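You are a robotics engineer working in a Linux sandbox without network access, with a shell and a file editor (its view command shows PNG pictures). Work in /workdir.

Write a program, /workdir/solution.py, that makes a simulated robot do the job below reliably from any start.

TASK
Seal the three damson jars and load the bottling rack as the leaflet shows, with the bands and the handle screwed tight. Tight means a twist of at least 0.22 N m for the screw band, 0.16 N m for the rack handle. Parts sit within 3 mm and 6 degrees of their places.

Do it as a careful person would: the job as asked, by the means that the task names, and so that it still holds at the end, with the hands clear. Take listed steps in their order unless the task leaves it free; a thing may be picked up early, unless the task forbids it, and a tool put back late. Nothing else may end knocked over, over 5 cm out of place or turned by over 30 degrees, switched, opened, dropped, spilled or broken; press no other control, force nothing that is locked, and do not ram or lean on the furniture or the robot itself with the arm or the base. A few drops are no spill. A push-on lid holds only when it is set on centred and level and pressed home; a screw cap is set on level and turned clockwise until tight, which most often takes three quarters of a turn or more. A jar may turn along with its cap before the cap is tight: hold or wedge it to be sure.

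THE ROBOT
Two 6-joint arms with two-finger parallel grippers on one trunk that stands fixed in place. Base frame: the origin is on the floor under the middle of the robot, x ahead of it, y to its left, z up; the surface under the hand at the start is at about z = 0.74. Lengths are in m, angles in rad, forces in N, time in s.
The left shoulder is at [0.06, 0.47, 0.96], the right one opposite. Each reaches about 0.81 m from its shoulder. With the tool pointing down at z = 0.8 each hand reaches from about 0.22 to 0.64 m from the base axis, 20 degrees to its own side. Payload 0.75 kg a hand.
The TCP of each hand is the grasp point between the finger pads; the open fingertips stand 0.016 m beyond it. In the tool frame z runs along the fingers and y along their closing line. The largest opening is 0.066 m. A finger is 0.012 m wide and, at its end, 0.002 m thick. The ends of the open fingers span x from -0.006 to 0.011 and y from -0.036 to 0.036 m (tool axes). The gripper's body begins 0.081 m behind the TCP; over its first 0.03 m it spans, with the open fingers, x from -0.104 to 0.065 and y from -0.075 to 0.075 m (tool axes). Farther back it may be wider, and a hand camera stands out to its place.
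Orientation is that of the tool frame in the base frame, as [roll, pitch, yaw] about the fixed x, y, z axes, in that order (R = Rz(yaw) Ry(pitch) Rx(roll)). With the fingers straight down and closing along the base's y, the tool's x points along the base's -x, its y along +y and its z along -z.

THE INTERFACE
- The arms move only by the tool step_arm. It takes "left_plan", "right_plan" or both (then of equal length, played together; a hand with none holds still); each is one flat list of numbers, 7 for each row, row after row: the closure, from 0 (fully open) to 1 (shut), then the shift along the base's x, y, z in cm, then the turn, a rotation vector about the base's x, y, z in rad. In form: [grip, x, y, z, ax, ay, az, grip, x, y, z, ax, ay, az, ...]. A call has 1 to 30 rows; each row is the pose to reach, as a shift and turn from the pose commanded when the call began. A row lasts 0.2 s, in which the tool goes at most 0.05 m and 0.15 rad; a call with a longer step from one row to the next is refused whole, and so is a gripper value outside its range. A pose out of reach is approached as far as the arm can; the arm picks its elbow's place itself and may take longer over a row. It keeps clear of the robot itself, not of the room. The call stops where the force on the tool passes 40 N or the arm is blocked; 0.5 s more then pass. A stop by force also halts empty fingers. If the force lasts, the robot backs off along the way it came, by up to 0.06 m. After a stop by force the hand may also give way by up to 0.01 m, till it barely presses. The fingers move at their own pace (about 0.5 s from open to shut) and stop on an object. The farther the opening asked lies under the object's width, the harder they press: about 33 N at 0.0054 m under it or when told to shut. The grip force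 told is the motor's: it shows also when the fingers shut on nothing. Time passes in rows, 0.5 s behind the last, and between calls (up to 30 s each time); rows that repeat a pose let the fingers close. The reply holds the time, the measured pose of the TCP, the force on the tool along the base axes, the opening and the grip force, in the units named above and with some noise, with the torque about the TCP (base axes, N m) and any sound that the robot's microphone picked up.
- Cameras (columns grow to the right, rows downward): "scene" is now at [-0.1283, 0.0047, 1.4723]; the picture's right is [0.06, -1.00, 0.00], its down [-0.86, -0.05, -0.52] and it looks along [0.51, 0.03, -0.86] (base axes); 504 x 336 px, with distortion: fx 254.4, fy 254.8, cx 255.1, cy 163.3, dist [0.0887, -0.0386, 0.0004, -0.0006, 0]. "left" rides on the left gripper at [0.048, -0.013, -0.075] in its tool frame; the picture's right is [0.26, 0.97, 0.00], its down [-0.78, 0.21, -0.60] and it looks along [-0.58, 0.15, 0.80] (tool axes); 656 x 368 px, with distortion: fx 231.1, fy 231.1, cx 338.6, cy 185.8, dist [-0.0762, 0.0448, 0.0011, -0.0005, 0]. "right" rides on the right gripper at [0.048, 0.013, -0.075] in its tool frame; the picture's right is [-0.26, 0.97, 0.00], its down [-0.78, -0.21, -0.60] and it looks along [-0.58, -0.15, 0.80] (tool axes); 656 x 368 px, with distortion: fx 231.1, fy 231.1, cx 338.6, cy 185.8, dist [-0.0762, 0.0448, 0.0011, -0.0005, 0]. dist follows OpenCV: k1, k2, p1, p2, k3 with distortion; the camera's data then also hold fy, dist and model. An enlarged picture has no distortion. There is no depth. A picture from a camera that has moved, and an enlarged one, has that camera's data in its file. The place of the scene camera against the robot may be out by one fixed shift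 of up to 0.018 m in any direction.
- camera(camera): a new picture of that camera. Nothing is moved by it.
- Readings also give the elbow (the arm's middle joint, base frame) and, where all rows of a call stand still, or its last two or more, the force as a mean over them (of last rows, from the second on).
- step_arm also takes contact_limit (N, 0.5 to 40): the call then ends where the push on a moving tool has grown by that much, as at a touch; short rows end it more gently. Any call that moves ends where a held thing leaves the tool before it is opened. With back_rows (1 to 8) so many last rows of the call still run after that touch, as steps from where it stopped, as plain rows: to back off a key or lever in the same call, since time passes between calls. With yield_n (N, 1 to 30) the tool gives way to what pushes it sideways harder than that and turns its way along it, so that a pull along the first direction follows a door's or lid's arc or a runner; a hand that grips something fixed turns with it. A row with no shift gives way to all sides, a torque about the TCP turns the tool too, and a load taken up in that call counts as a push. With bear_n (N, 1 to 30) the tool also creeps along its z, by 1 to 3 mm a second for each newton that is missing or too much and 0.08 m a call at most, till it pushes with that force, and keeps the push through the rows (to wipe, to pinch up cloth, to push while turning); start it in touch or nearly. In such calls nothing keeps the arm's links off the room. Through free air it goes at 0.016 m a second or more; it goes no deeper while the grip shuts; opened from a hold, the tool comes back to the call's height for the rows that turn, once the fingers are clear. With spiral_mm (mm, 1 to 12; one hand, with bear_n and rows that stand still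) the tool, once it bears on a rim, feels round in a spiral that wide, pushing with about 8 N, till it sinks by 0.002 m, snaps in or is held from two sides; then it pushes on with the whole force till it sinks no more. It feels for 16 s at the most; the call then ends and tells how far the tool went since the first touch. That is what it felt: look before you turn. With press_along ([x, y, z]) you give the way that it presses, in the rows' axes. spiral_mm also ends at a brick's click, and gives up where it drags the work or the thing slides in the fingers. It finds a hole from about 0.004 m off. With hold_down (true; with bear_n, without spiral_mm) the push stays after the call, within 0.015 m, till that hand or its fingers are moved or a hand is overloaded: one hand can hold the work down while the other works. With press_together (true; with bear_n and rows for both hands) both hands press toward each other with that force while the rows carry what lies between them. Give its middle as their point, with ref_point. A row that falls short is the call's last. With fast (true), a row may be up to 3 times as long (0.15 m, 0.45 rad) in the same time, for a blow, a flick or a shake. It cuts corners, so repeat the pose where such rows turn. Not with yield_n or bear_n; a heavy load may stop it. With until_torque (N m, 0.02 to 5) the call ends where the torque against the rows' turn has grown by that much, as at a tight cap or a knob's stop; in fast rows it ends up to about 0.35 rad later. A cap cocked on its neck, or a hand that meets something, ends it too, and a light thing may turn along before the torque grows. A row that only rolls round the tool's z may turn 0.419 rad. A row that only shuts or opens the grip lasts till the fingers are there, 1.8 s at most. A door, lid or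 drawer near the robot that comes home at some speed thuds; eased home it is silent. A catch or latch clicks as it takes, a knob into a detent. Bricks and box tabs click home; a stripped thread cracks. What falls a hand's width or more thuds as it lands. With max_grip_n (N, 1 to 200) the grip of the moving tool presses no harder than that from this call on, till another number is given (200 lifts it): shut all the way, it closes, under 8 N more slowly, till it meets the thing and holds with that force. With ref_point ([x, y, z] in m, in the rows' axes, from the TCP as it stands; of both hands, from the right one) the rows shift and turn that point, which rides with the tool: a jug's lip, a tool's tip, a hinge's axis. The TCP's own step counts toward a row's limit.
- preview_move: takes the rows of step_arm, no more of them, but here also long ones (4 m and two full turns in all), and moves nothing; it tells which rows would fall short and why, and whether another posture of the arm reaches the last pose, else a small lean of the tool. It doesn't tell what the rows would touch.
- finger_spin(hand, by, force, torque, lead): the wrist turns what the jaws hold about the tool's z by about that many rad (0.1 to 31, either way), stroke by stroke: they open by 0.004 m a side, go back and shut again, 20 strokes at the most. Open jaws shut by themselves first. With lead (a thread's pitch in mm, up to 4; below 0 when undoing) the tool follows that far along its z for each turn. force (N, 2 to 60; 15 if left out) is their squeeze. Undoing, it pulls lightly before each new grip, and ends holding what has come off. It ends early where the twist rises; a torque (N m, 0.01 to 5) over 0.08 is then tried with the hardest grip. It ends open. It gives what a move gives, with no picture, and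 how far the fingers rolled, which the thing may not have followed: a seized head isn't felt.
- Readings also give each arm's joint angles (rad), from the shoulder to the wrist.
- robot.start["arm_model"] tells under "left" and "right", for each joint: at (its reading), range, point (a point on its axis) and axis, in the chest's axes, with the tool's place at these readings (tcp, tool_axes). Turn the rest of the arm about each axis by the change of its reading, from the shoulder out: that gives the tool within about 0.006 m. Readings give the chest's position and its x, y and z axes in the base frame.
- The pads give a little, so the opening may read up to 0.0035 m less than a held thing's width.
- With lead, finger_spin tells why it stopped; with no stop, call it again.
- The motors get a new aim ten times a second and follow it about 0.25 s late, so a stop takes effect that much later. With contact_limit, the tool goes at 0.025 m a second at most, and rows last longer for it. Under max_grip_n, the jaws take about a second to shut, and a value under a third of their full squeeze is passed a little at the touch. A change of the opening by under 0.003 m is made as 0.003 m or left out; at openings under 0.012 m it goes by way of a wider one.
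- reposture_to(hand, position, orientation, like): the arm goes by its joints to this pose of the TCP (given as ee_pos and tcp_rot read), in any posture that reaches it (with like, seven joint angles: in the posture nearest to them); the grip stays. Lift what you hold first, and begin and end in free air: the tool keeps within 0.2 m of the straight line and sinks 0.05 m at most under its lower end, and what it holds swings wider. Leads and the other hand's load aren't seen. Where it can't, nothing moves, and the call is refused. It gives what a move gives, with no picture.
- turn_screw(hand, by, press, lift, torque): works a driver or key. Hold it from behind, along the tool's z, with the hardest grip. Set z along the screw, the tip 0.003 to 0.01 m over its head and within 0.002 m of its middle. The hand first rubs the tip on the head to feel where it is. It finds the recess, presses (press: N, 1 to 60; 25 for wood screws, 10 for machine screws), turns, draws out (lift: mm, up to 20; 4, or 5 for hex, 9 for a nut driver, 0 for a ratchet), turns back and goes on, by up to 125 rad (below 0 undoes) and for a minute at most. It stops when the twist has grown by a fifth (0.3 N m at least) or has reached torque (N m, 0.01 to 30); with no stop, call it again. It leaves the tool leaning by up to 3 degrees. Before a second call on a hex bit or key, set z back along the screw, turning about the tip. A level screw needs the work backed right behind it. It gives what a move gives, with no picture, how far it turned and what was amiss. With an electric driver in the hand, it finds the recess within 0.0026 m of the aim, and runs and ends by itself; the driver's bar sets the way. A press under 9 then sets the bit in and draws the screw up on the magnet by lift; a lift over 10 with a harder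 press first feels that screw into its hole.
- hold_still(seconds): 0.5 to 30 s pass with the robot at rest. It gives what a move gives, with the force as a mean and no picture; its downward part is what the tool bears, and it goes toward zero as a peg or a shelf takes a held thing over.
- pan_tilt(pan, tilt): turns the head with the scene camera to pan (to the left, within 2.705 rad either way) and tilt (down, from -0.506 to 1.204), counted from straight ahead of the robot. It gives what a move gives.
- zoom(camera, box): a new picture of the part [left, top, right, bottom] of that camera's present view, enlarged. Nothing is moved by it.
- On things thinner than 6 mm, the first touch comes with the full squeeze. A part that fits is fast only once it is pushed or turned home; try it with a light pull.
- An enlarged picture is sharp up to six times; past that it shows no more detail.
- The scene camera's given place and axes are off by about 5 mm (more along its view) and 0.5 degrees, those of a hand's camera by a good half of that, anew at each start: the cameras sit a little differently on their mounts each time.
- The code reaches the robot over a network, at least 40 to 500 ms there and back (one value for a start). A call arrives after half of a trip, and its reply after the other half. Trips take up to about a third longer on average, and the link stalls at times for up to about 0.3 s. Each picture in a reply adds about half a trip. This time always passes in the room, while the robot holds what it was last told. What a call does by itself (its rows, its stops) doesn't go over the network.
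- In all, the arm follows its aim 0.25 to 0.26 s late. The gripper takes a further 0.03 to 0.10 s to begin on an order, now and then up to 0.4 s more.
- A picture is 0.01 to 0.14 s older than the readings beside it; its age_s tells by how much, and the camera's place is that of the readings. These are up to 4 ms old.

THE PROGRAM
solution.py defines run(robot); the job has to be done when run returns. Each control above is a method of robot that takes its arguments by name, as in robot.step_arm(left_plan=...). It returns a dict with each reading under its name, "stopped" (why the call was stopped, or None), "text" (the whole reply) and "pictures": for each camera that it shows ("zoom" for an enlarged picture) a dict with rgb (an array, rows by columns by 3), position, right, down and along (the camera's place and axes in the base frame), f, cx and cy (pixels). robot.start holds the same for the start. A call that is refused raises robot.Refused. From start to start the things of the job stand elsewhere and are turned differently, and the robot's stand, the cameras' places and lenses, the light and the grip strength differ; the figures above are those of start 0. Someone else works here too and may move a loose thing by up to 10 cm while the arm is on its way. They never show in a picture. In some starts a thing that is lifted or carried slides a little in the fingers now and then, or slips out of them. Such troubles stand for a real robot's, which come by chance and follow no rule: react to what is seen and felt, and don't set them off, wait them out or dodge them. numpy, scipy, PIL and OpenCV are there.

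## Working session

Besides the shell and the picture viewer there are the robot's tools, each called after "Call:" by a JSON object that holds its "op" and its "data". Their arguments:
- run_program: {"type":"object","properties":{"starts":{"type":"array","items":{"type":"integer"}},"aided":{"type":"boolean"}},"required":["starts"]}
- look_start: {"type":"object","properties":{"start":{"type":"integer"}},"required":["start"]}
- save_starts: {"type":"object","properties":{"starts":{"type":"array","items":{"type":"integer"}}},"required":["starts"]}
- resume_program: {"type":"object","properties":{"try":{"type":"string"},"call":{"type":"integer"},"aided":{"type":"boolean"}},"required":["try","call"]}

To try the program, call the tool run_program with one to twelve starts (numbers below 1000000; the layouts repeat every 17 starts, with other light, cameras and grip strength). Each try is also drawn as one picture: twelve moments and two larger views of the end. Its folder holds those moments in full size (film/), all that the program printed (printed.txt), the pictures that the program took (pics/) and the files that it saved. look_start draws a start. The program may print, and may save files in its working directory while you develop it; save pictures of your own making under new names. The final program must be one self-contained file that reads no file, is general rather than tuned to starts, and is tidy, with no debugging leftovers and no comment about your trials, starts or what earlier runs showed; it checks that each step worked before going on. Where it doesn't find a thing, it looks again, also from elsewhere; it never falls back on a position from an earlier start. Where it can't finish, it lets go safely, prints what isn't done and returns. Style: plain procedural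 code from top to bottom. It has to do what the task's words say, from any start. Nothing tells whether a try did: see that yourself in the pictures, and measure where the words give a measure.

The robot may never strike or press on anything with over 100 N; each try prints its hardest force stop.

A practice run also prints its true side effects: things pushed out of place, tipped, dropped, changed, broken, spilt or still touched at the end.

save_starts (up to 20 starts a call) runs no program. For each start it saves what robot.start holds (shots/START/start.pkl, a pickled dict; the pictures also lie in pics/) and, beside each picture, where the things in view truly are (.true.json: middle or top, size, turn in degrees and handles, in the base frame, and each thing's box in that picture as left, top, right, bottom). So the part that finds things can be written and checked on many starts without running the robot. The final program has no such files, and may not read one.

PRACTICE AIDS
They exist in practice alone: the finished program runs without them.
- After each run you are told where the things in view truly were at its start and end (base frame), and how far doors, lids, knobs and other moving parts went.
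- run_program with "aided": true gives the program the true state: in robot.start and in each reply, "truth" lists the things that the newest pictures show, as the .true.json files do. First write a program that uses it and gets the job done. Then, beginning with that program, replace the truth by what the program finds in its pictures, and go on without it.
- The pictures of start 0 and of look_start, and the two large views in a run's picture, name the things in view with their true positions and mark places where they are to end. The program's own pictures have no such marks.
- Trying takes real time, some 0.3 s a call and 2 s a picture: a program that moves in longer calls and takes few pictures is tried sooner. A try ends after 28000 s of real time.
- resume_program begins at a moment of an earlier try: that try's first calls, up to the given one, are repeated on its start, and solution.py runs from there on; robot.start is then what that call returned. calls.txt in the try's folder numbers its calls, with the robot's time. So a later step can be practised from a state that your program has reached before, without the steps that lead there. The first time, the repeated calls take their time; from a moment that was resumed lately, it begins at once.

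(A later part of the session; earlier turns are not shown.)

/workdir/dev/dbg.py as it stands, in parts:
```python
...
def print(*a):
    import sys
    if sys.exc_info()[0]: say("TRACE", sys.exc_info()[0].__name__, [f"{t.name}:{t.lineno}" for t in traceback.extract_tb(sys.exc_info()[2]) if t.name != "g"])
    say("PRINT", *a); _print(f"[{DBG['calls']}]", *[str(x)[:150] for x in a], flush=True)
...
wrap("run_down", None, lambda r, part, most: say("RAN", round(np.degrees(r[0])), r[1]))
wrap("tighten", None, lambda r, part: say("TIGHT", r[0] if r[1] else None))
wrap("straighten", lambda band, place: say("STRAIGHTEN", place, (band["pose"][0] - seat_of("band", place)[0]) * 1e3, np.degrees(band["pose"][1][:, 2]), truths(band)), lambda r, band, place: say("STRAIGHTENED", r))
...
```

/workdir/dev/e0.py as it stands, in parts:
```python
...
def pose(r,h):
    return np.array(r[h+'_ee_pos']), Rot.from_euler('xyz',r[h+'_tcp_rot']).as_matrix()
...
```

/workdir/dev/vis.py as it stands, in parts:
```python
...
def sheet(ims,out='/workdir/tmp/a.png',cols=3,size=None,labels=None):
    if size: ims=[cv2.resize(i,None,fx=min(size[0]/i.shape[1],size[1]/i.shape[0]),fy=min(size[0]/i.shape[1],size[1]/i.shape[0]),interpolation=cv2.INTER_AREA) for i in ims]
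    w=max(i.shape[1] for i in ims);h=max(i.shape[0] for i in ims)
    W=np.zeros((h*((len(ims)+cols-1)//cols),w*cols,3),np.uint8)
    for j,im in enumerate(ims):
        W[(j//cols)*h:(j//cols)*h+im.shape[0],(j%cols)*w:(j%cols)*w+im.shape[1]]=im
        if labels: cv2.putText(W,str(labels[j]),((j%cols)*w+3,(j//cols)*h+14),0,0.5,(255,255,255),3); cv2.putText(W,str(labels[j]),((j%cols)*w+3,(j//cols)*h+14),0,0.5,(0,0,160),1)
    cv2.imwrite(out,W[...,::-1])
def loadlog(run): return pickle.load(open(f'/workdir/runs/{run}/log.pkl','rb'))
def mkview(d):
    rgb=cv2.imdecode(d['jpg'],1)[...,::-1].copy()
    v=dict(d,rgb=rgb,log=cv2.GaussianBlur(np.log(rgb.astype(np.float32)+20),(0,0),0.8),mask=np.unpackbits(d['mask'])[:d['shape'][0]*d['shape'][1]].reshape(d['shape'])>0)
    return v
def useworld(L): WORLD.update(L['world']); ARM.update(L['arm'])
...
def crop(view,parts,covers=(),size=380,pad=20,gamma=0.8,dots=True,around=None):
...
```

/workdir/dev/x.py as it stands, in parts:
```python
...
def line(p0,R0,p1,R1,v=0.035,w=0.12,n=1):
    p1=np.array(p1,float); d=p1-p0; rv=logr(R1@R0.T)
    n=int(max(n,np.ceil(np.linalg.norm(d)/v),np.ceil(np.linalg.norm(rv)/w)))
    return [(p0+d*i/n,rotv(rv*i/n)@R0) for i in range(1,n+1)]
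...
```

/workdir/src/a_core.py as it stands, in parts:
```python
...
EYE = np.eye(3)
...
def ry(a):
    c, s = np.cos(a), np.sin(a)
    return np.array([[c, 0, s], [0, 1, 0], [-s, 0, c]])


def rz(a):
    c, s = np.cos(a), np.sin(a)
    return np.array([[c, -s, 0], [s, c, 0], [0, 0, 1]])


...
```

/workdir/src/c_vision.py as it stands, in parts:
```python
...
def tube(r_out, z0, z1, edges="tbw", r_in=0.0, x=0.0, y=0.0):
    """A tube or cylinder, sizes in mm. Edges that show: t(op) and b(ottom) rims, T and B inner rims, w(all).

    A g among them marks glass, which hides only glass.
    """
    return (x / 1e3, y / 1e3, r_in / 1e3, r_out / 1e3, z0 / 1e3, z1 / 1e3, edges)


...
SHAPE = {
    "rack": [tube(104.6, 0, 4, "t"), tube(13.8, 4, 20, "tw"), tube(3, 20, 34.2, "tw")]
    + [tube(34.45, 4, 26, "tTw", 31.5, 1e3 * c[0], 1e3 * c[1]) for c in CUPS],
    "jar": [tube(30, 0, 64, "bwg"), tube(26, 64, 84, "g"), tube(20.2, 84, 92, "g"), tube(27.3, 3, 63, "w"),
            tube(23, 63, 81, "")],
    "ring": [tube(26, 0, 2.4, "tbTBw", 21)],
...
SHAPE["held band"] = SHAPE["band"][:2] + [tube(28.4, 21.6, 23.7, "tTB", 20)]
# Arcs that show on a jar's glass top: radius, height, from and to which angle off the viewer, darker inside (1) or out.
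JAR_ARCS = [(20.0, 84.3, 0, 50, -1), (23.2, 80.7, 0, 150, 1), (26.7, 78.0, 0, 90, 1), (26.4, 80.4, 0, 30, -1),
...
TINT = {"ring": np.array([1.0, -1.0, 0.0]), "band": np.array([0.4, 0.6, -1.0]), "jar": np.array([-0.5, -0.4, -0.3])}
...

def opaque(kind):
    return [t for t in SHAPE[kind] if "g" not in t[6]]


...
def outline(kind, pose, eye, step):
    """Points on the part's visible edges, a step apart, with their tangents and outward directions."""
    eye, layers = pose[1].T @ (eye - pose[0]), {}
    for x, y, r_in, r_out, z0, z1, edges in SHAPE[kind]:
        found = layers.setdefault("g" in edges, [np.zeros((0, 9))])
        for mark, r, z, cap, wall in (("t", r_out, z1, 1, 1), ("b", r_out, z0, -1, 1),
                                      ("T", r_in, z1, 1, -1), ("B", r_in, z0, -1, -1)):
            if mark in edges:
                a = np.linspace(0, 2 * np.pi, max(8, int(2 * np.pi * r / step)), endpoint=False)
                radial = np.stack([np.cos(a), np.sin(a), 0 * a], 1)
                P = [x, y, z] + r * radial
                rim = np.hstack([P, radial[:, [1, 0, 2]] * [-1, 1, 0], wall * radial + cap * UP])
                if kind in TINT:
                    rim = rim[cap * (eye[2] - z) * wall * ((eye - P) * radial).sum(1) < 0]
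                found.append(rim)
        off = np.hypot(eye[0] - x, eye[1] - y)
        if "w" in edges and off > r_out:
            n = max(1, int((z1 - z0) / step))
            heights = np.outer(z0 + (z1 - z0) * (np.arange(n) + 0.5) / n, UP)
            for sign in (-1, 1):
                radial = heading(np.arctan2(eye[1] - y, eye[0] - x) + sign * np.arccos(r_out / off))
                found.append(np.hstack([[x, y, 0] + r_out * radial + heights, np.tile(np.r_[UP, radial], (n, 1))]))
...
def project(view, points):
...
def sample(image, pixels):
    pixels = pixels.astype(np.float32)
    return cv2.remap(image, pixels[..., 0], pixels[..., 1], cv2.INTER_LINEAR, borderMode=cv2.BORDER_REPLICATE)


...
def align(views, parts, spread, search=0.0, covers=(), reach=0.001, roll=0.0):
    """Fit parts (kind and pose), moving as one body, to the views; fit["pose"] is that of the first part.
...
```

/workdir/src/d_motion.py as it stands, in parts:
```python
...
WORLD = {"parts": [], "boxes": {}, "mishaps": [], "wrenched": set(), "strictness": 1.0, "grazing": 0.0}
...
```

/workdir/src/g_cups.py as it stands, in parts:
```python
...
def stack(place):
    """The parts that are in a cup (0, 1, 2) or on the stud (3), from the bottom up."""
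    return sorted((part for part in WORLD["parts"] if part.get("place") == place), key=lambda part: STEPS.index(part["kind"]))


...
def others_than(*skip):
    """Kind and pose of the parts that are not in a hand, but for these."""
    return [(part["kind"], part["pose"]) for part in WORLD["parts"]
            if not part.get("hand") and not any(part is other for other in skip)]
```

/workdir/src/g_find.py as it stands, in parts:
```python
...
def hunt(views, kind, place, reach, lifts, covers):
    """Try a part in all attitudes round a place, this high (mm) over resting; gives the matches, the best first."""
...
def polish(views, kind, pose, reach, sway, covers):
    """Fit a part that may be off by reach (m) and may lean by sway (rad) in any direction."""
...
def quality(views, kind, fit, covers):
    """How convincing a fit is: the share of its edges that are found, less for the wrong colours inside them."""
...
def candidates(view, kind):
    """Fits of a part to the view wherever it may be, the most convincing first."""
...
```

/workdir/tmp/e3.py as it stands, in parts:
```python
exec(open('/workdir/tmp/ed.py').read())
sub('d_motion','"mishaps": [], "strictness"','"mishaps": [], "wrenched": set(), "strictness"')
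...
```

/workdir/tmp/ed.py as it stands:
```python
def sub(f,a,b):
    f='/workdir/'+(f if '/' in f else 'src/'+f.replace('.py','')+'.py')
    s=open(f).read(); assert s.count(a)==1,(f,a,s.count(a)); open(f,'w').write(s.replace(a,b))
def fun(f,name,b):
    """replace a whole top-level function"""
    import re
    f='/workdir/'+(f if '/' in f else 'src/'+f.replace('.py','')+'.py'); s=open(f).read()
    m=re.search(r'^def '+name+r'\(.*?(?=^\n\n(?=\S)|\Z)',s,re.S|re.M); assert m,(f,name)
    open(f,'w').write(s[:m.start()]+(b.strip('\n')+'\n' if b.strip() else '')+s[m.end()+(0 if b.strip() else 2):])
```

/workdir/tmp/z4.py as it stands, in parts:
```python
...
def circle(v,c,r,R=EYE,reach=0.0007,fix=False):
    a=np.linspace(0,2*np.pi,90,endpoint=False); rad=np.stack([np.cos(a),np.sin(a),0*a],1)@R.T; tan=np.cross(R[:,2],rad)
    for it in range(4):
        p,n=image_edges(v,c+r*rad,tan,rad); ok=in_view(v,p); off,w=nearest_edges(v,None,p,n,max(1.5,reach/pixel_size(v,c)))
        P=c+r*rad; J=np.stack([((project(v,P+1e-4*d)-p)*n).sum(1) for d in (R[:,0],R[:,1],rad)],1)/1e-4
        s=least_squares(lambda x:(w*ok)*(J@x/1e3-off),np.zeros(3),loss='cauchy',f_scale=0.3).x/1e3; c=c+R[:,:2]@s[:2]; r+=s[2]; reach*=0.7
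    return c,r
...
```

```bash
cd /workdir && sed -i 's|wrap("tighten", None, lambda r, part: say("TIGHT", r\[0\] if r\[1\] else None))|wrap("tighten", None, lambda r, part: say("TIGHT", r[0] if max(r[1]) > 0.34 else None))|' dev/dbg.py && cat tmp/v5.py && sed -n 130,300p src/c_vision.py
```

```text
# v5.py RUN id,id,... [size] : whole views with fits
exec(open('/workdir/dev/vis.py').read())
ims=[];lab=[]; size=int(sys.argv[-1]) if sys.argv[-1].isdigit() and len(sys.argv)%2==0 else 520
for run,ids in zip(sys.argv[1::2],sys.argv[2::2]):
  L=loadlog(findrun(run))
  for i in map(int,ids.split(',')):
    d=L['views'][i]; v=mkview(d); im=((v['rgb']/255.)**.75*255); im[v['mask']]+=(0,0,25); im=np.clip(im,0,255).astype(np.uint8); k=size/im.shape[1]; im=cv2.resize(im,None,fx=k,fy=k,interpolation=cv2.INTER_CUBIC if k>1 else cv2.INTER_AREA)
    for j,f in enumerate(d['fits']):
        for kind,pose in f['now']:
            p=seen_edges(v,kind,pose,f['covers'])[1]
            for u in ((p+.5)*k)[in_view(v,p)].astype(int): cv2.circle(im,(int(u[0]),int(u[1])),int(size>700),[(0,255,255),(255,255,0),(255,0,255)][j%3],-1)
    ims.append(im); lab.append(f"v{i} "+" ".join(f"{f['parts'][0][0]} {f['fit']['good']:.2f}" for f in d['fits']))
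sheet(ims,cols=min(len(ims),1600//size),labels=lab)
def pixel_size(view, point):
    """The length in m that one pixel covers at a point."""
    return max(0.03, (point - view["pose"][0]) @ view["pose"][1][:, 2]) / view["fx"]


def sample(image, pixels):
    pixels = pixels.astype(np.float32)
    return cv2.remap(image, pixels[..., 0], pixels[..., 1], cv2.INTER_LINEAR, borderMode=cv2.BORDER_REPLICATE)


def image_edges(view, P, tangent, outward):
    """Pixels of edge points, and the edges' outward normals in the picture."""
    p = project(view, P)
    along = project(view, P + 1e-4 * tangent) - p
    n = along[:, ::-1] * [1, -1] / (np.linalg.norm(along, axis=1)[:, None] + 1e-12)
    n *= np.where(((project(view, P + 1e-4 * outward) - p) * n).sum(1) < 0, -1, 1)[:, None]
    return p, n


def seen_edges(view, kind, pose, covers=(), spacing=5.0):
    """A part's edge points that no other part (covers: kind and pose) hides, with their pixels and normals."""
    eye = view["pose"][0]
    P, tangent, outward = outline(kind, pose, eye, max(spacing * pixel_size(view, pose[0]), 0.0008))
    keep = (P - eye) @ view["pose"][1][:, 2] > 0.02
    for other, (p, R) in covers:
        keep &= ~hidden(R.T @ (eye - p), (P - p) @ R, opaque(other), -0.0003)
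    return (P[keep],) + image_edges(view, P[keep], tangent[keep], outward[keep])


def nearest_edges(view, tint, p, n, reach):
    """For each pixel, the offset along its normal to the best edge within about reach pixels, and that edge's weight."""
    step = max(0.5, reach / 6)
    s = np.arange(-np.ceil(2 * reach / step) - 2, np.ceil(2 * reach / step) + 2.5) * step
    line = p[:, None] + s[:, None] * n[:, None]
    side = (n[:, ::-1] * [1, -1])[:, None]
    profile = sum(sample(view["log"], line + k * side) for k in (-1.2, 0, 1.2)) / 3
    rise = (profile[:, 2:] - profile[:, :-2]) / min(2 * step, 2.5)
    g = np.linalg.norm(rise, axis=2) if tint is None else np.maximum(-rise @ tint, 0) * 1.5
    peaks = (g[:, 1:-1] > g[:, :-2]) & (g[:, 1:-1] >= g[:, 2:])
    score = np.sqrt(np.minimum(g[:, 1:-1], 0.3)) * peaks * np.exp(-0.5 * (s[2:-2] / reach) ** 2)
    i, rows = score.argmax(1) + 1, np.arange(len(g))
    a, b, c = g[rows, i - 1], g[rows, i], g[rows, i + 1]
    real = score.max(1) > 0
    offset = s[i + 1] + step * 0.5 * (a - c) / np.minimum(a - 2 * b + c, -1e-9) * real
    return offset, np.clip((b - 0.012) / 0.05, 0, 1) * real


def edge_field(view, tint, blur):
    """Two images that tell each pixel's edge direction, weighted by how distinct the edge is."""
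    key = (None if tint is None else tuple(tint), round(blur, 1))
    if key not in view:
        for old in [old for old in view if isinstance(old, tuple)][:-3]:
            del view[old]
        image = view["log"] if tint is None else (view["log"] @ tint.astype(np.float32))[..., None]
        gy, gx = np.gradient(image, axis=(0, 1))
        xx, yy, xy = (gx * gx).sum(2), (gy * gy).sum(2), (gx * gy).sum(2)
        if tint is None:
            shading = sum(np.square(cv2.GaussianBlur(g, (0, 0), 3)).sum(2) for g in (gx, gy))
            field = np.dstack([xx - yy, 2 * xy]) / (xx + yy + 3 * shading + 0.04 ** 2)[..., None]
        else:
            field = -np.dstack([gx, gy]) / np.sqrt(xx + yy + 0.08 ** 2)[..., None]
        field[view["mask"]] = 0
        field[[0, -1]] = field[:, [0, -1]] = 0
        view[key] = cv2.GaussianBlur(field.astype(np.float32), (0, 0), blur)
    return view[key]


def edge_match(view, tint, pixels, n, blur):
    """How well edges with normals n lie on the picture's edges, summed, for each row of their pixels."""
    if tint is None:
        n = np.stack([n[:, 0] ** 2 - n[:, 1] ** 2, 2 * n[:, 0] * n[:, 1]], 1)
    return np.einsum("spk,pk->s", sample(edge_field(view, tint, blur), pixels), n)


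def moved(pose, centre, motion):
    """The pose after a motion: a shift and a rotation vector about centre."""
    R = turn(motion[3:])
    return centre + motion[:3] + R @ (pose[0] - centre), R @ pose[1]


def match_shifts(view, parts, shifts, stride, covers, spacing=8.0):
    """How well the parts' edges lie on the picture's after each of the shifts, which are a stride (pixels) apart."""
    score, count = np.zeros(len(shifts)), 1
    for i, (kind, pose) in enumerate(parts):
        P, p, n = seen_edges(view, kind, pose, list(covers) + parts[:i] + parts[i + 1:], spacing)
        if len(p):
            flow = (project(view, P + 1e-3 * EYE[:, None]) - p).reshape(3, -1) / 1e-3
            score += edge_match(view, TINT.get(kind), p + (shifts @ flow).reshape(len(shifts), -1, 2), n, 0.6 * stride)
            count += len(p)
    return score / count


def slide(view, parts, centre, spread, motion, reach, depth, covers, rolls):
    """Search a grid around motion, reach across the line of sight and depth along it, for the best matches of edges."""
    size, eye, now = pixel_size(view, centre), view["pose"][0], centre + motion[:3]
    stride = max(0.7, reach / size / 11)
    steps = np.arange(-np.ceil(reach / size / stride), np.ceil(reach / size / stride) + 1) * stride
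    ray, freedom = unit(now - eye), np.diag(np.square(spread[:3]))
    to_pixels = (project(view, now + 1e-3 * EYE) - project(view, now)).T / 1e-3
    across = freedom @ to_pixels.T @ np.linalg.inv(to_pixels @ freedom @ to_pixels.T)
    depths = np.linspace(-depth, depth, 5) if depth > 2 * stride * size else [0.0]
    grid = np.stack(np.meshgrid(steps, steps, depths), -1).reshape(-1, 3) @ np.vstack([across.T, ray])
    peaks = []
    for roll in rolls:
        trial = np.r_[motion[:3], turn_of(turn(roll * (UP if spread[3] < spread[5] else ray)) @ turn(motion[3:]))]
        score = match_shifts(view, [(kind, moved(pose, centre, trial)) for kind, pose in parts], grid, stride, covers)
        score *= np.exp(-0.01 * np.square((motion[:3] + grid) / spread[:3]).sum(1))
        for _ in range(3):
            i = score.argmax()
            peaks.append((score[i], trial + np.r_[grid[i], 0, 0, 0]))
            apart = grid - grid[i]
            score[np.linalg.norm(apart - 0.8 * np.outer(apart @ ray, ray), axis=1) < 2.2 * stride * size] = -1
    peaks.sort(key=lambda peak: -peak[0])
    return [motion for score, motion in peaks[:4] if score >= min(0.7 * peaks[0][0], peaks[0][0])]


def refine(edges_at, centre, spread, motion, reach):
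    """Least squares for the motion that lays edges on the pictures'.

    edges_at(motion) lists (view, tint, points, pixels, normals); spread is the prior's (3 m, 3 rad); reach is in m.
    """
    prior, motion = np.diag(1 / np.square(spread)), np.array(motion, float)
    fit = {"motion": motion, "good": 0.0, "count": 0, "info": 0 * prior}
    for wide in list(reach * 0.75 ** np.arange(max(2, int(np.log(reach / 0.0002) / 0.29)))) + [0]:
        rows = []
        for view, tint, P, p, n in edges_at(motion):
            keep = in_view(view, p)
            if keep.any():
                P, p, n, size = P[keep], p[keep], n[keep], pixel_size(view, centre)
                floor = max(1.0, 0.0003 / size)
                width = max(floor, wide / size)
                offset, weight = nearest_edges(view, tint, p, n, width)
                J = np.stack([((project(view, P + 1e-4 * d) - p) * n).sum(1) for d in EYE], 1) / 1e-4
                J = np.hstack([J, np.cross(P - centre - motion[:3], J)])
                rows.append(np.column_stack([J / width, offset / width, weight, np.full(len(P), width / floor)]))
        if not rows:
            return fit
        rows = np.vstack(rows)
        J, offset, weight, step = rows[:, :6], rows[:, 6], rows[:, 7], np.zeros(6)
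        trust = min(1.0, 60 / len(rows)) / 0.4 ** 2
        for _ in range(4):
            w = trust * weight / (1 + ((offset - J @ step) / 0.5) ** 2)
            info = (J * w[:, None]).T @ J
            step = np.linalg.solve(info + prior, J.T @ (w * offset) - prior @ motion)
        motion = np.r_[motion[:3] + step[:3], turn_of(turn(step[3:]) @ turn(motion[3:]))]
        good = float(np.mean((np.abs(offset - J @ step) * rows[:, 8] < 0.9) * np.minimum(1, 2 * weight)))
        fit = {"motion": motion, "good": good, "count": len(rows), "info": info}
    return fit


def align(views, parts, spread, search=0.0, covers=(), reach=0.001, roll=0.0):
    """Fit parts (kind and pose), moving as one body, to the views; fit["pose"] is that of the first part.

    They may be off by search (m) and roll (rad) as a whole, and after that their edges by reach (m).
    """
    centre = middle(*parts[0])

    def edges_at(motion):
        now = [(k, moved(pose, centre, motion)) for k, pose in parts]
        return [(view, TINT.get(k)) + seen_edges(view, k, pose, list(covers) + now[:i] + now[i + 1:])
                for view in views for i, (k, pose) in enumerate(now)]

    starts, spread, rolls = [np.zeros(6)], np.array(spread), np.linspace(-roll, roll, 5 if roll else 1)
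    if search:
        depth = min(0.016, 2 / norm(unit(centre - views[0]["pose"][0]) / spread[:3]))
        starts = [slide(views[0], parts, centre, spread, rough, 0.3 * search, 0.6 * depth, covers, 0.3 * rolls)[0]
                  for rough in slide(views[0], parts, centre, spread, starts[0], search, depth, covers, rolls)]
    fit = max((refine(edges_at, centre, spread, start, max(reach, search / 25)) for start in starts),
              key=lambda fit: fit["good"] * fit["count"] ** 0.3 - 0.02 * norm(fit["motion"] / spread) ** 2)
    fit["pose"], fit["centre"] = moved(parts[0][1], centre, fit["motion"]), centre + fit["motion"][:3]
    return fit
```

```bash
cd /workdir && grep "cand.* jar 0\.[1-9]\|inspect.* jar\|not where\|PLAN" runs/050_start213/debug.txt | awk -F'[][]' '$2>=130' | cut -c1-150 | head -30; python3 tmp/v5.py 050_start213 25,37,38,39
```

```text
[132]   cand v25 jar 0.23@[631, 221, 786] 0.22@[602, 247, 786] 0.22@[176, 289, 786] 0.22@[175, 253, 786]
[160]   cand v37 jar 0.20@[639, 244, 786] 0.15@[618, 260, 786]
[165] PLAN jar [445, 330, 786] tilt 0 err [4.8, -0.0, -0.1] t0 left lean 24 w 0.053 -> 1
[191] PLAN jar [357, 176, 786] tilt 0 err [3.8, 0.5, -0.1] t0 left lean 12 w 0.053 -> 0
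[234]   cand v50 jar 0.24@[175, 215, 786] 0.24@[602, 247, 786] 0.23@[631, 221, 786] 0.20@[175, 253, 786]
[258]   cand v60 jar 0.23@[620, 253, 786] 0.22@[643, 234, 786] 0.21@[671, 233, 786]
[280]   cand v63 jar 0.23@[631, 221, 786] 0.22@[602, 247, 786] 0.21@[175, 253, 786] 0.17@[176, 290, 786]
[285]   inspect v64 jar False [0.11, 0.17] jar [638, 256, 778] tilt 0 err [-18.2, 2.1, 8.1] t90
[290]   cand v67 jar 0.18@[205, 159, 786]
[310]   cand v75 jar 0.24@[624, 253, 786] 0.23@[644, 234, 786] 0.20@[672, 232, 786]
[315]   inspect v76 jar False [0.15, 0.15] jar [630, 257, 775] tilt 0 err [-26.2, 3.2, 4.8] t90
[337]   cand v80 jar 0.25@[176, 289, 786] 0.25@[175, 213, 786] 0.24@[632, 222, 786] 0.23@[174, 184, 786]
[341]   inspect v81 jar False [0.05, 0.06] jar [204, 285, 773] tilt 0 err [-149.5, 109.2, -12.8] t0
[345]   inspect v83 jar False [0.05, 0.05] jar [170, 210, 772] tilt 0 err [-183.8, 34.6, -14.0] t0
[350]   inspect v85 jar True [0.13, 0.19] jar [641, 258, 775] tilt 0 err [-14.8, 4.7, 4.6] t90
[350] PLAN jar [641, 258, 775] tilt 0 err [-14.8, 4.7, 4.6] t90 left lean -35 w 0.053 -> 2
[354] PRINT Trying again: the jar is not where it was.
[372]   cand v88 jar 0.33@[175, 212, 786] 0.24@[631, 222, 786] 0.22@[602, 247, 786] 0.18@[175, 251, 786]
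[396]   cand v98 jar 0.24@[621, 253, 786] 0.21@[643, 232, 786] 0.21@[670, 237, 786]
[418]   cand v101 jar 0.24@[602, 247, 786] 0.24@[636, 235, 786] 0.21@[175, 253, 786] 0.17@[176, 290, 786]
[422]   cand v103 jar 0.19@[206, 157, 786]
[442]   cand v111 jar 0.23@[623, 253, 786] 0.22@[644, 235, 786] 0.20@[674, 235, 786]
[464]   cand v114 jar 0.25@[175, 216, 786] 0.23@[631, 222, 786] 0.23@[603, 247, 786] 0.22@[175, 250, 786]
[468]   inspect v115 jar False [0.08, 0.05] jar [172, 222, 774] tilt 0 err [-182.4, 47.0, -12.1] t0
[473]   inspect v117 jar True [0.12, 0.2] jar [659, 236, 776] tilt 0 err [3.3, -17.9, 5.9] t90
[473] PLAN jar [659, 236, 776] tilt 0 err [3.3, -17.9, 5.9] t90 left lean 24 w 0.053 -> 2
[476] PRINT Trying again: the jar is not where it was.
[495]   cand v120 jar 0.26@[174, 183, 786] 0.24@[631, 222, 786] 0.24@[173, 1, 786] 0.21@[603, 247, 786]
[499]   cand v122 jar 0.12@[206, 158, 786]
[519]   cand v130 jar 0.23@[672, 233, 786] 0.22@[645, 232, 786] 0.21@[621, 254, 786]
```

View /workdir/tmp/a.png

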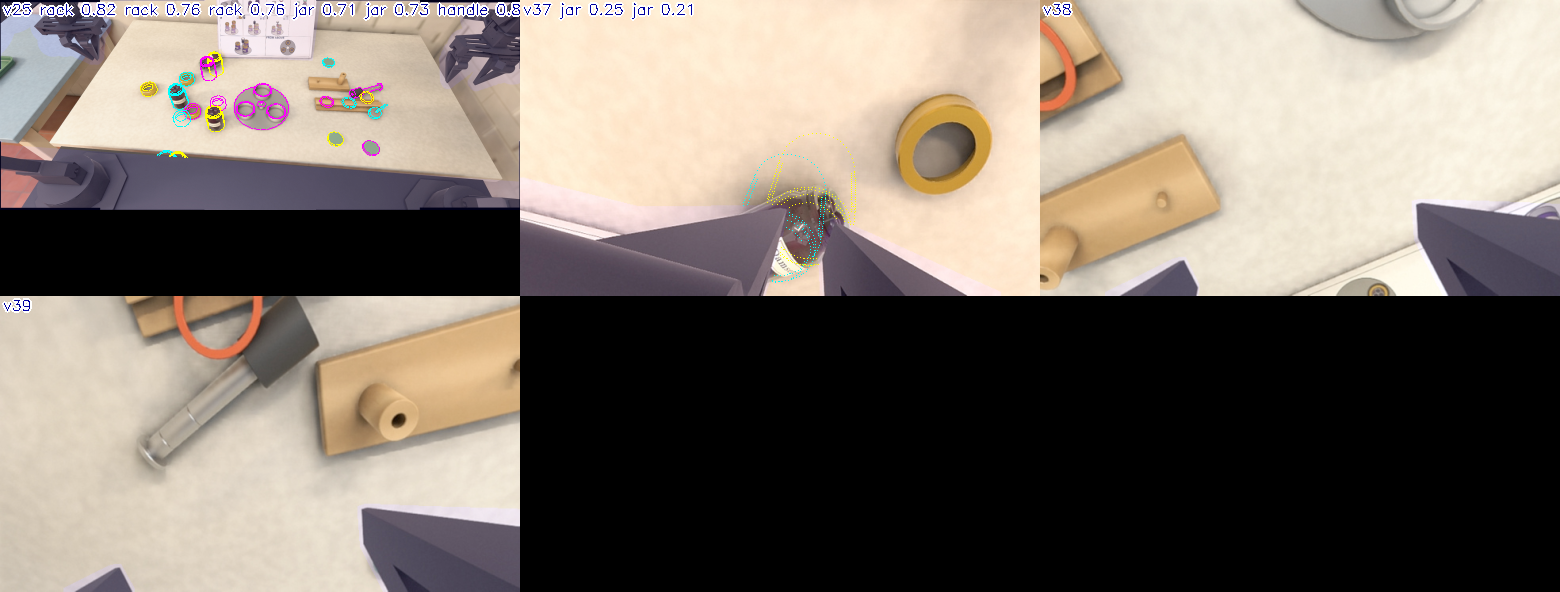

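```bash
cd /workdir && sed -n 20,60p dev/vis.py; python3 tmp/v5.py 050_start213 64,65,76,77,85,86 && cp tmp/a.png tmp/b.png
```

```text
    cv2.imwrite(out,W[...,::-1])
def loadlog(run): return pickle.load(open(f'/workdir/runs/{run}/log.pkl','rb'))
def mkview(d):
    rgb=cv2.imdecode(d['jpg'],1)[...,::-1].copy()
    v=dict(d,rgb=rgb,log=cv2.GaussianBlur(np.log(rgb.astype(np.float32)+20),(0,0),0.8),mask=np.unpackbits(d['mask'])[:d['shape'][0]*d['shape'][1]].reshape(d['shape'])>0)
    return v
def useworld(L): WORLD.update(L['world']); ARM.update(L['arm'])
def findrun(run):
    g=sorted(glob.glob(f'/workdir/runs/*{run}')); return os.path.basename(g[-1])
def crop(view,parts,covers=(),size=380,pad=20,gamma=0.8,dots=True,around=None):
    im=((view['rgb']/255.)**gamma*255); im[view['mask']]+=(0,0,25); im=np.clip(im,0,255).astype(np.uint8)
    pts=[seen_edges(view,k,pose,list(covers)+parts[:i]+parts[i+1:])[1] for i,(k,pose) in enumerate(parts)]; A=np.vstack(pts) if around is None else project(view,around); A=A[in_view(dict(view,mask=view['mask']&False),A)]
    if not len(A): A=np.array([[0,0],im.shape[1::-1]])
    a=np.maximum(0,A.min(0)-pad).astype(int); b=np.minimum(im.shape[1::-1],A.max(0)+pad).astype(int)
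    k=size/max(b-a); im=cv2.resize(im[a[1]:b[1],a[0]:b[0]],None,fx=k,fy=k,interpolation=cv2.INTER_CUBIC if k>1 else cv2.INTER_AREA)
    for i,p in enumerate(pts if dots else []):
        for u in ((p-a+.5)*k)[in_view(view,p)].astype(int): cv2.circle(im,(int(u[0]),int(u[1])),int(size>500),[(0,255,255),(255,255,0),(255,0,255)][i%3],-1)
    return im
```

View /workdir/tmp/b.png

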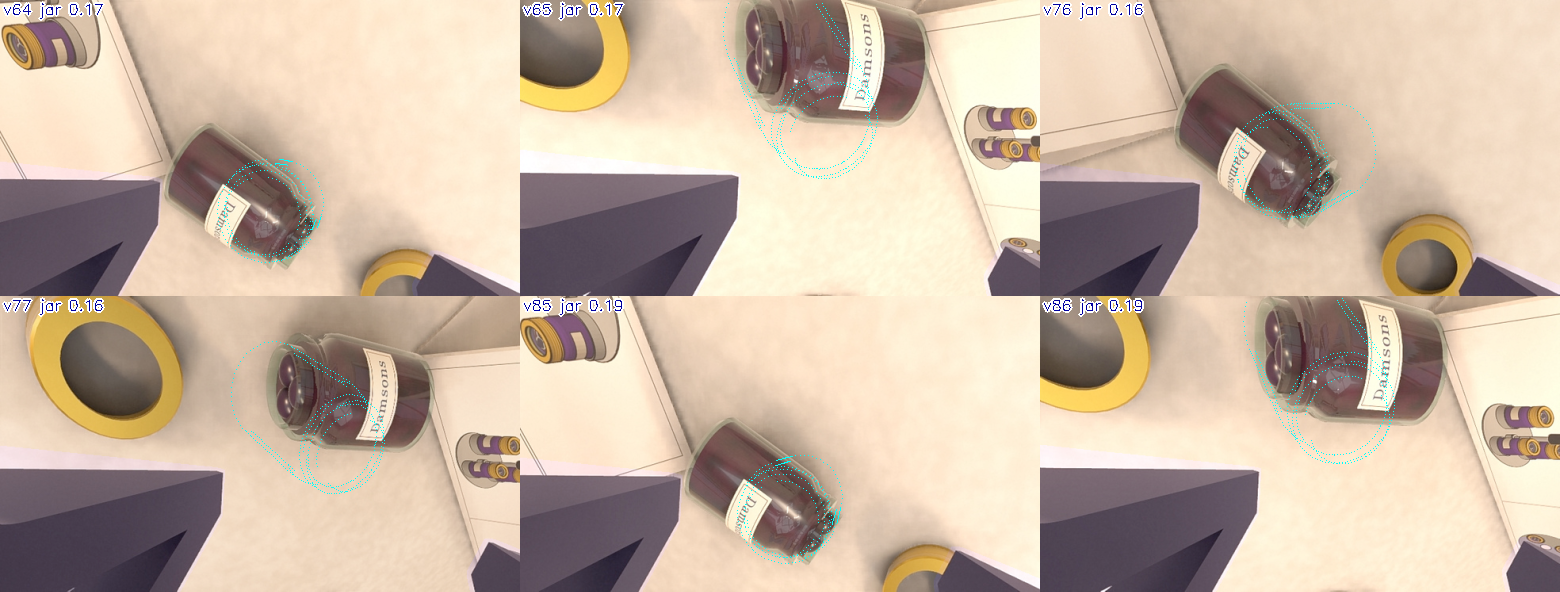

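```bash
cd /workdir && cat > tmp/lj.py <<'E'
exec(open('/workdir/dev/vis.py').read())
import time
L=loadlog('050_start213'); useworld(L); WORLD['strictness']=1
_att=attitudes
def attitudes(kind):
    if kind=='jar': return [EYE]+[rz(a)@ry(np.pi/2) for a in np.arange(24)*np.pi/12]
    return _att(kind)
WORLD['parts']=[p for p in WORLD['parts'] if p['kind']!='jar' or p.get('done')]
d=WORLD['d']; print(d, [ (t['centre'],t['yaw'],t['tilt']) for t in L['views'][64]['truth'] if 'jar' in t['name']])
ims=[];lab=[]
def sh(f): return f"{f.get('quality',f['good']):.2f}@{((f['centre']-d)*1e3).round().astype(int).tolist()} ax {f['pose'][1][:,2].round(2)}"
for i in (50,60,63,75):
    v=mkview(L['views'][i]); t=time.time(); F=candidates(v,'jar'); print(i,'%.1fs'%(time.time()-t),*[sh(f) for f in F[:4]],sep='\n   ')
    ims.append(crop(v,[('jar',F[0]['pose'])])); lab.append(f'v{i}')
    if i==50: first=F[0]
for pair in ((64,65),(76,77),(85,86),(117,118)):
    views=[mkview(L['views'][i]) for i in pair]; kind='jar'; covers=[(o,p) for o,p in others_than() if o!='ring']; t=time.time()
    clue=first['centre']
    poses=[first['pose']]+[pose for _,pose in hunt(views,kind,clue,0.027,np.arange(0,41,4),covers)[:4]]
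    fits=[polish(views,kind,pose,0.007,0.12,covers) for pose in poses]
    for f in fits: f['quality']=quality(views,kind,f,covers)
    print(pair,'%.1fs'%(time.time()-t),*[sh(f) for f in fits],sep='\n   '); f=max(fits,key=lambda f:f['quality'])
    for v in views: ims.append(crop(v,[('jar',f['pose'])])); lab.append(f"v{v['id']} {f['quality']:.2f}")
sheet(ims,cols=4,labels=lab)
E
python3 tmp/lj.py
```

```text
[ 0. -0.  0.] [([0.654, 0.257, 0.77], 46.0, 90), ([0.416, -0.038, 0.79], -20.0, 0), ([0.417, 0.078, 0.79], -60.0, 0)]
50
   1.1s
   0.39@[650, 256, 770] ax [-0.87  0.49 -0.  ]
   0.39@[651, 251, 770] ax [-0.77  0.64  0.  ]
   0.37@[651, 256, 770] ax [-0.88  0.48 -0.  ]
   0.36@[649, 251, 770] ax [-0.68  0.73 -0.  ]
60
   0.8s
   0.39@[664, 251, 770] ax [-0.71  0.7  -0.  ]
   0.39@[664, 251, 770] ax [-0.71  0.7  -0.  ]
   0.35@[667, 247, 770] ax [ 0.71 -0.71  0.  ]
   0.35@[667, 247, 770] ax [ 0.7  -0.71  0.  ]
63
   1.2s
   0.40@[650, 256, 770] ax [-0.87  0.49  0.  ]
   0.39@[651, 251, 770] ax [-0.76  0.64  0.  ]
   0.39@[651, 256, 770] ax [-0.88  0.48 -0.  ]
   0.39@[651, 256, 770] ax [-0.87  0.49  0.  ]
75
   0.8s
   0.39@[664, 251, 770] ax [-0.71  0.7  -0.  ]
   0.37@[665, 250, 770] ax [-0.71  0.7   0.  ]
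   0.36@[665, 250, 770] ax [-0.71  0.7   0.  ]
   0.35@[665, 250, 770] ax [-0.71  0.7   0.  ]
(64, 65)
   8.5s
   0.32@[657, 253, 768] ax [-0.77  0.63  0.01]
   0.28@[665, 249, 775] ax [ 0.67 -0.73 -0.15]
   0.28@[654, 260, 777] ax [-0.68  0.72  0.14]
   0.26@[664, 248, 774] ax [ 0.76 -0.64 -0.11]
   0.29@[657, 253, 764] ax [-0.76  0.65  0.03]
(76, 77)
   8.1s
   0.35@[658, 252, 767] ax [-0.76  0.65 -0.04]
   0.34@[665, 247, 774] ax [ 0.68 -0.73 -0.07]
   0.44@[657, 252, 769] ax [-0.71  0.71  0.02]
   0.33@[666, 244, 770] ax [ 0.73 -0.67  0.12]
   0.40@[657, 252, 768] ax [-0.73  0.68 -0.07]
(85, 86)
   8.1s
   0.32@[657, 253, 768] ax [-0.77  0.64  0.01]
   0.28@[664, 249, 776] ax [ 0.66 -0.74 -0.14]
   0.28@[655, 260, 774] ax [-0.62  0.77  0.13]
   0.28@[665, 247, 772] ax [ 0.74 -0.67 -0.02]
   0.31@[657, 253, 768] ax [-0.77  0.64  0.01]
(117, 118)
   7.7s
   0.33@[657, 253, 769] ax [-0.78  0.63  0.01]
   0.28@[664, 249, 776] ax [ 0.66 -0.74 -0.15]
   0.29@[657, 252, 764] ax [-0.77  0.64  0.03]
   0.26@[665, 248, 773] ax [ 0.74 -0.67 -0.06]
   0.33@[657, 253, 769] ax [-0.78  0.63  0.01]
```

View /workdir/tmp/a.png

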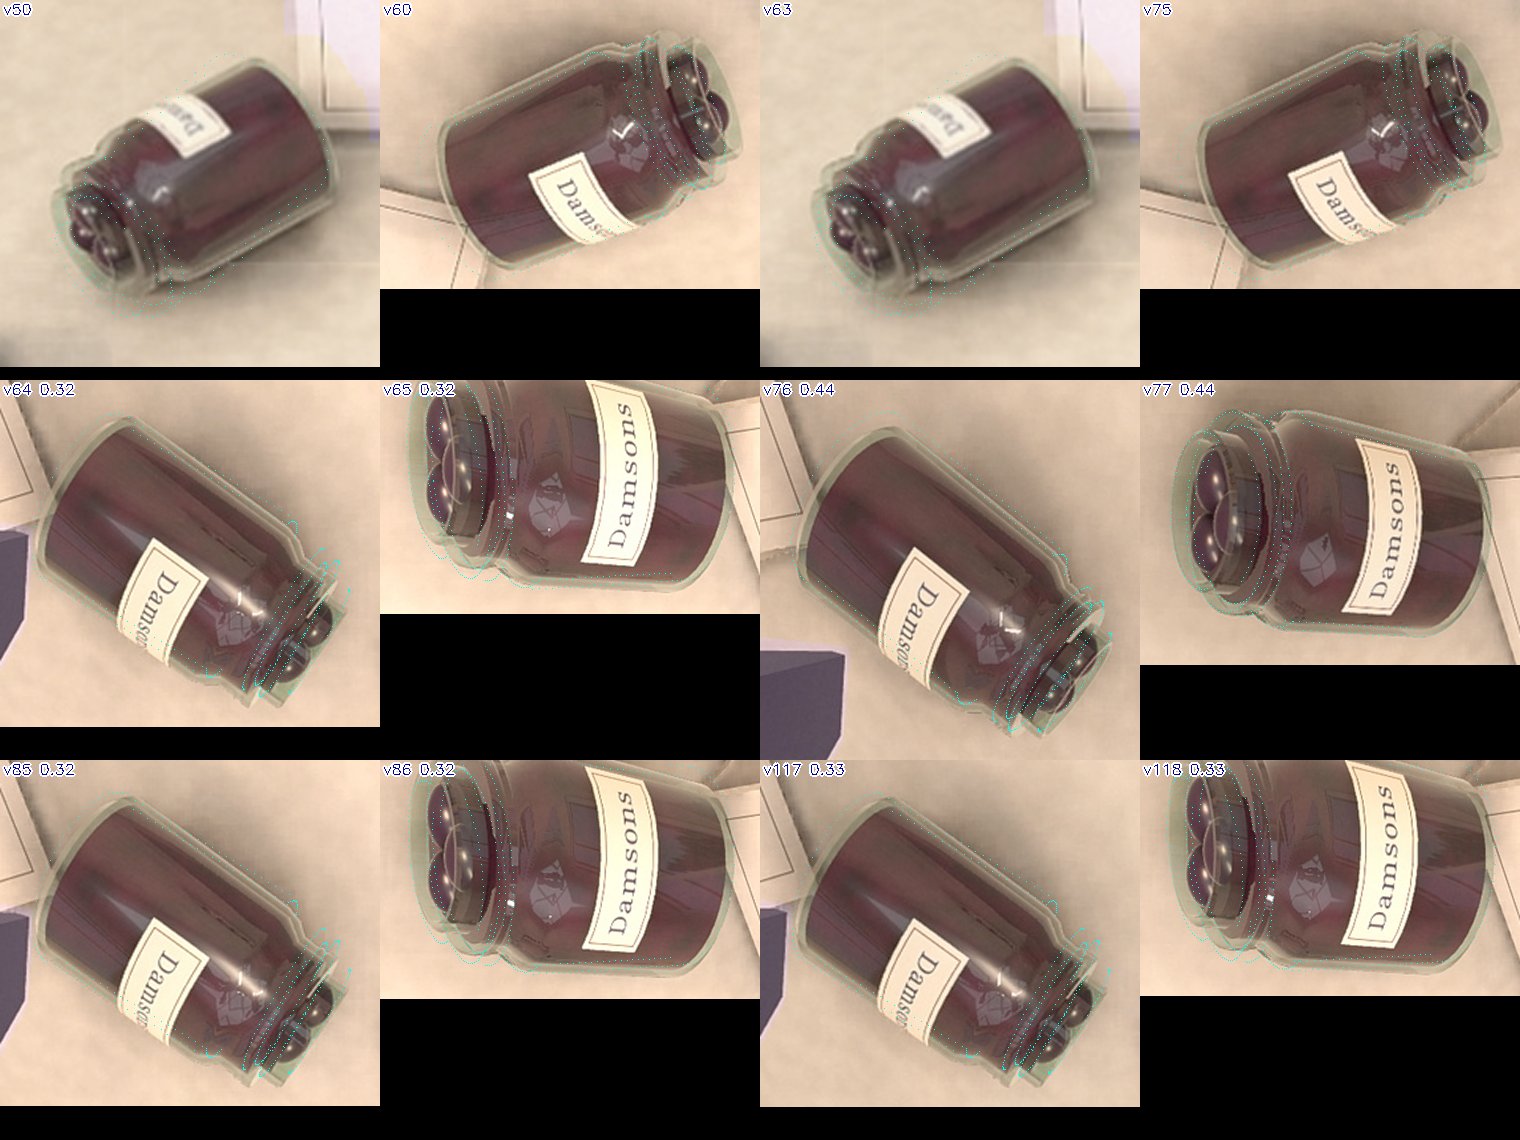

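```bash
cd /workdir && python3 - <<'E'
exec(open('/workdir/tmp/ed.py').read())
sub('c_vision','''# Arcs that show on a jar's glass top''','''# A jar on its side is known by the outline of its dark fruit.
SHAPE["lying jar"] = [tube(30, 0, 64, "bg"), tube(27.3, 3, 62, "bw"), tube(23, 68, 81, "tw")]
# Arcs that show on a jar's glass top''')
sub('c_vision','''def opaque(kind):''','''def lying(kind, pose):
    """Whether this is a jar that has fallen over."""
    return kind == "jar" and pose[1][2, 2] < 0.7


def opaque(kind):''')
sub('c_vision','''    eye, layers = pose[1].T @ (eye - pose[0]), {}
''','''    eye, layers, tinted = pose[1].T @ (eye - pose[0]), {}, kind in TINT
    kind = "lying jar" if lying(kind, pose) else kind
''')
sub('c_vision','''                if kind in TINT:
''','''                if tinted:
''')
E
python3 tmp/lj.py
```

```text
[ 0. -0.  0.] [([0.654, 0.257, 0.77], 46.0, 90), ([0.416, -0.038, 0.79], -20.0, 0), ([0.417, 0.078, 0.79], -60.0, 0)]
50
   0.8s
   0.55@[188, 238, 770] ax [0.01 1.   0.  ]
   0.52@[189, 244, 770] ax [-0.01 -1.   -0.  ]
   0.50@[188, 238, 770] ax [0.01 1.   0.  ]
   0.50@[656, 259, 770] ax [-0.67  0.75 -0.  ]
60
   0.4s
   0.56@[658, 256, 770] ax [-0.71  0.71 -0.  ]
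   0.55@[659, 255, 769] ax [-0.71  0.7   0.  ]
   0.52@[669, 246, 770] ax [ 0.73 -0.68  0.  ]
   0.47@[667, 248, 770] ax [ 0.72 -0.7   0.  ]
63
   0.7s
   0.53@[188, 237, 770] ax [0.01 1.   0.  ]
   0.52@[188, 238, 770] ax [0.01 1.   0.  ]
   0.50@[665, 248, 770] ax [ 0.8  -0.61 -0.  ]
   0.50@[656, 259, 770] ax [-0.67  0.74 -0.  ]
75
   0.5s
   0.51@[666, 248, 770] ax [ 0.74 -0.67  0.  ]
   0.49@[659, 257, 770] ax [-0.67  0.74  0.  ]
   0.49@[669, 246, 770] ax [ 0.73 -0.68  0.  ]
   0.46@[659, 255, 770] ax [-0.72  0.7   0.  ]
(64, 65)
   3.7s
   0.00@[196, 243, 759] ax [ 0.22  0.97 -0.09]
   0.00@[221, 226, 758] ax [-0.24 -0.97  0.07]
   0.00@[215, 270, 772] ax [-0.15 -0.97 -0.21]
   0.00@[197, 250, 764] ax [ 0.97 -0.26  0.  ]
   0.00@[226, 268, 763] ax [ 0.05 -1.   -0.07]
(76, 77)
   3.7s
   0.00@[200, 246, 758] ax [ 0.1   0.98 -0.16]
   0.00@[217, 254, 759] ax [-0.94  0.31  0.15]
   0.00@[224, 253, 758] ax [-0.95  0.31  0.1 ]
   0.00@[217, 244, 761] ax [ 0.21  0.97 -0.12]
   0.00@[209, 266, 782] ax [-0.11  0.99  0.03]
(85, 86)
   3.7s
   0.00@[198, 243, 758] ax [ 0.22  0.97 -0.09]
   0.00@[225, 225, 758] ax [-0.26 -0.96  0.07]
   0.00@[214, 247, 761] ax [ 0.95 -0.22  0.21]
   0.00@[208, 276, 807] ax [ 0.72 -0.68 -0.1 ]
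   0.00@[224, 266, 782] ax [-0.15 -0.97 -0.21]
(117, 118)
   3.6s
   0.00@[195, 241, 761] ax [ 0.2   0.96 -0.18]
   0.00@[216, 254, 760] ax [-0.96  0.23 -0.13]
   0.00@[210, 264, 758] ax [-0.8   0.6  -0.09]
   0.00@[197, 251, 760] ax [ 0.23  0.97 -0.01]
   0.00@[216, 246, 758] ax [ 0.21  0.98 -0.04]
```

View /workdir/tmp/a.png

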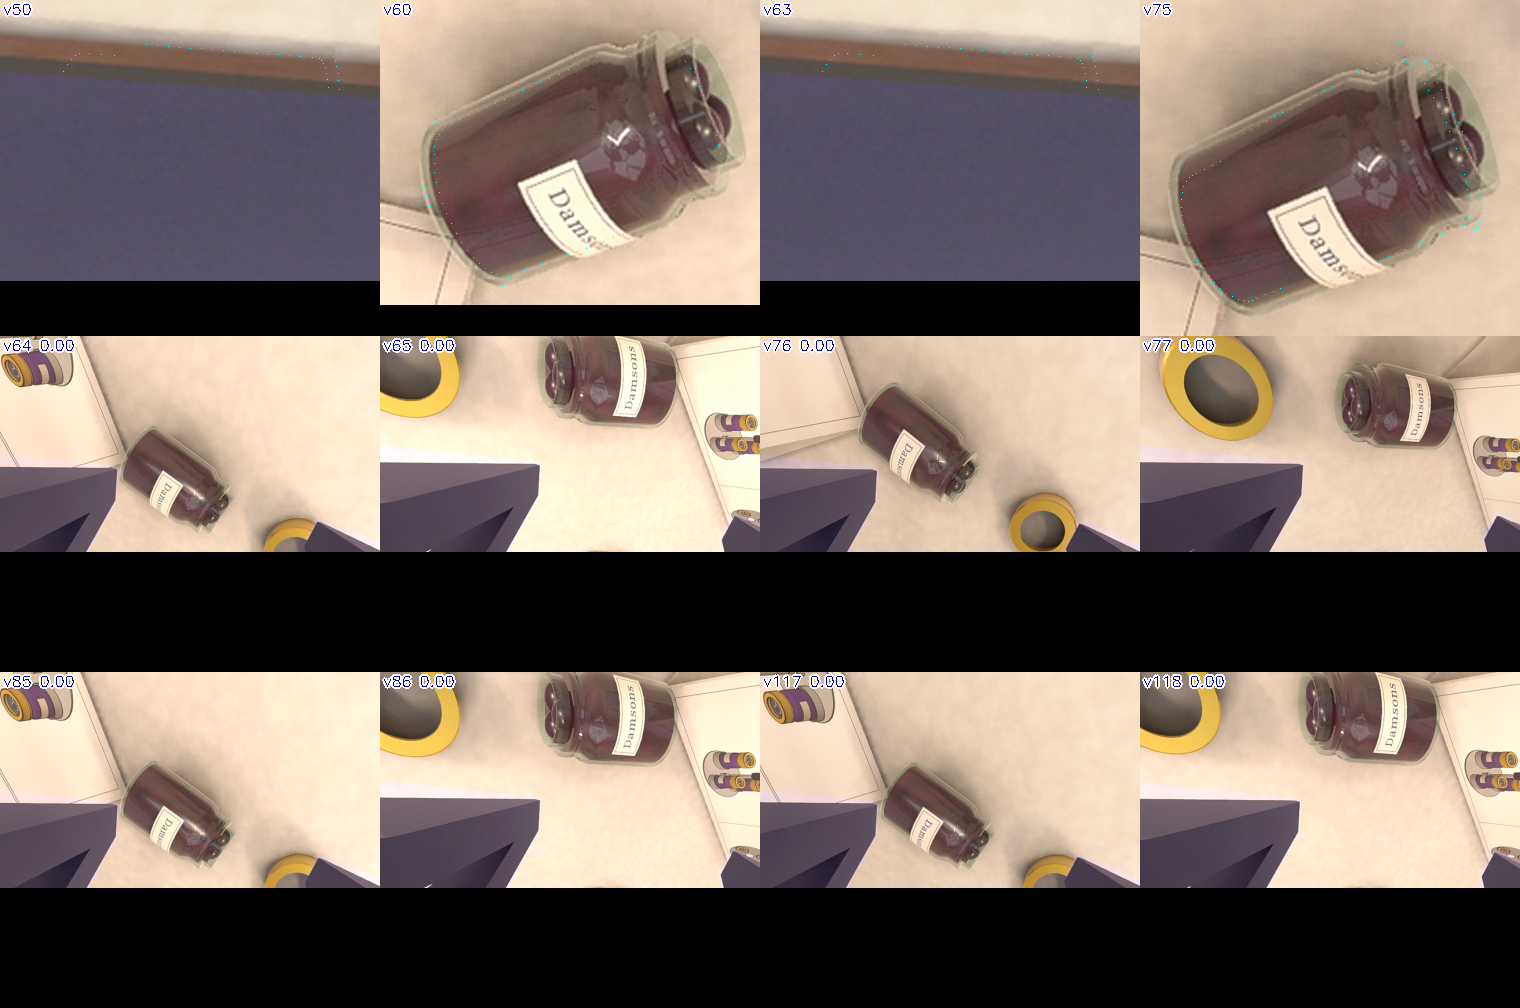

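```bash
cd /workdir && cat > tmp/lj2.py <<'E'
exec(open('/workdir/dev/vis.py').read())
L=loadlog('050_start213'); useworld(L)
R=rz(np.radians(136))@ry(np.pi/2); c=np.array([.654,.257,.77])+WORLD['d']; pose=(c-0.046*R[:,2],R); ims=[]
for i in (60,76,77,50):
    v=mkview(L['views'][i]); f=align([v],[('jar',pose)],[.003,.003,.0003,.002,.002,.03],0.004); p,Q=f['pose']; print(i,f['good'],(f['centre']-c)*1e3)
    eye=Q.T@(v['pose'][0]-p); a=np.arctan2(eye[1],eye[0]); off=np.hypot(*eye[:2])
    r,z=np.meshgrid(np.arange(-36,36,.2),np.arange(100,-6,-.2)); b=a+np.sign(r)*np.arccos(np.abs(r)/1e3/off)
    P=np.stack([np.abs(r)*np.cos(b),np.abs(r)*np.sin(b),z],-1)/1e3@Q.T+p
    im=((sample(v['rgb'],project(v,P))/255.)**.6*255).astype(np.uint8).copy()
    for zz in range(0,100,10): cv2.line(im,(0,(100-zz)*5),(12,(100-zz)*5),(0,0,255),1); cv2.putText(im,str(zz),(14,(100-zz)*5+4),0,.35,(0,0,255))
    for rr in (-30,-27.3,-23,-20,20,23,27.3,30):
        for zz in range(0,100,4): cv2.circle(im,(int((rr+36)*5),(100-zz)*5),1,(0,255,255),-1)
    ims.append(im)
sheet(ims,cols=4)
E
python3 tmp/lj2.py
```

```text
60 0.546457875225995 [ 3.86 -0.49 -0.4 ]
76 0.5318155678892447 [ 3.77 -2.01 -0.5 ]
77 0.6480109884443074 [ 3.8  -4.31  0.04]
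50 0.4893672378341873 [ 1.83  2.07 -0.05]
```

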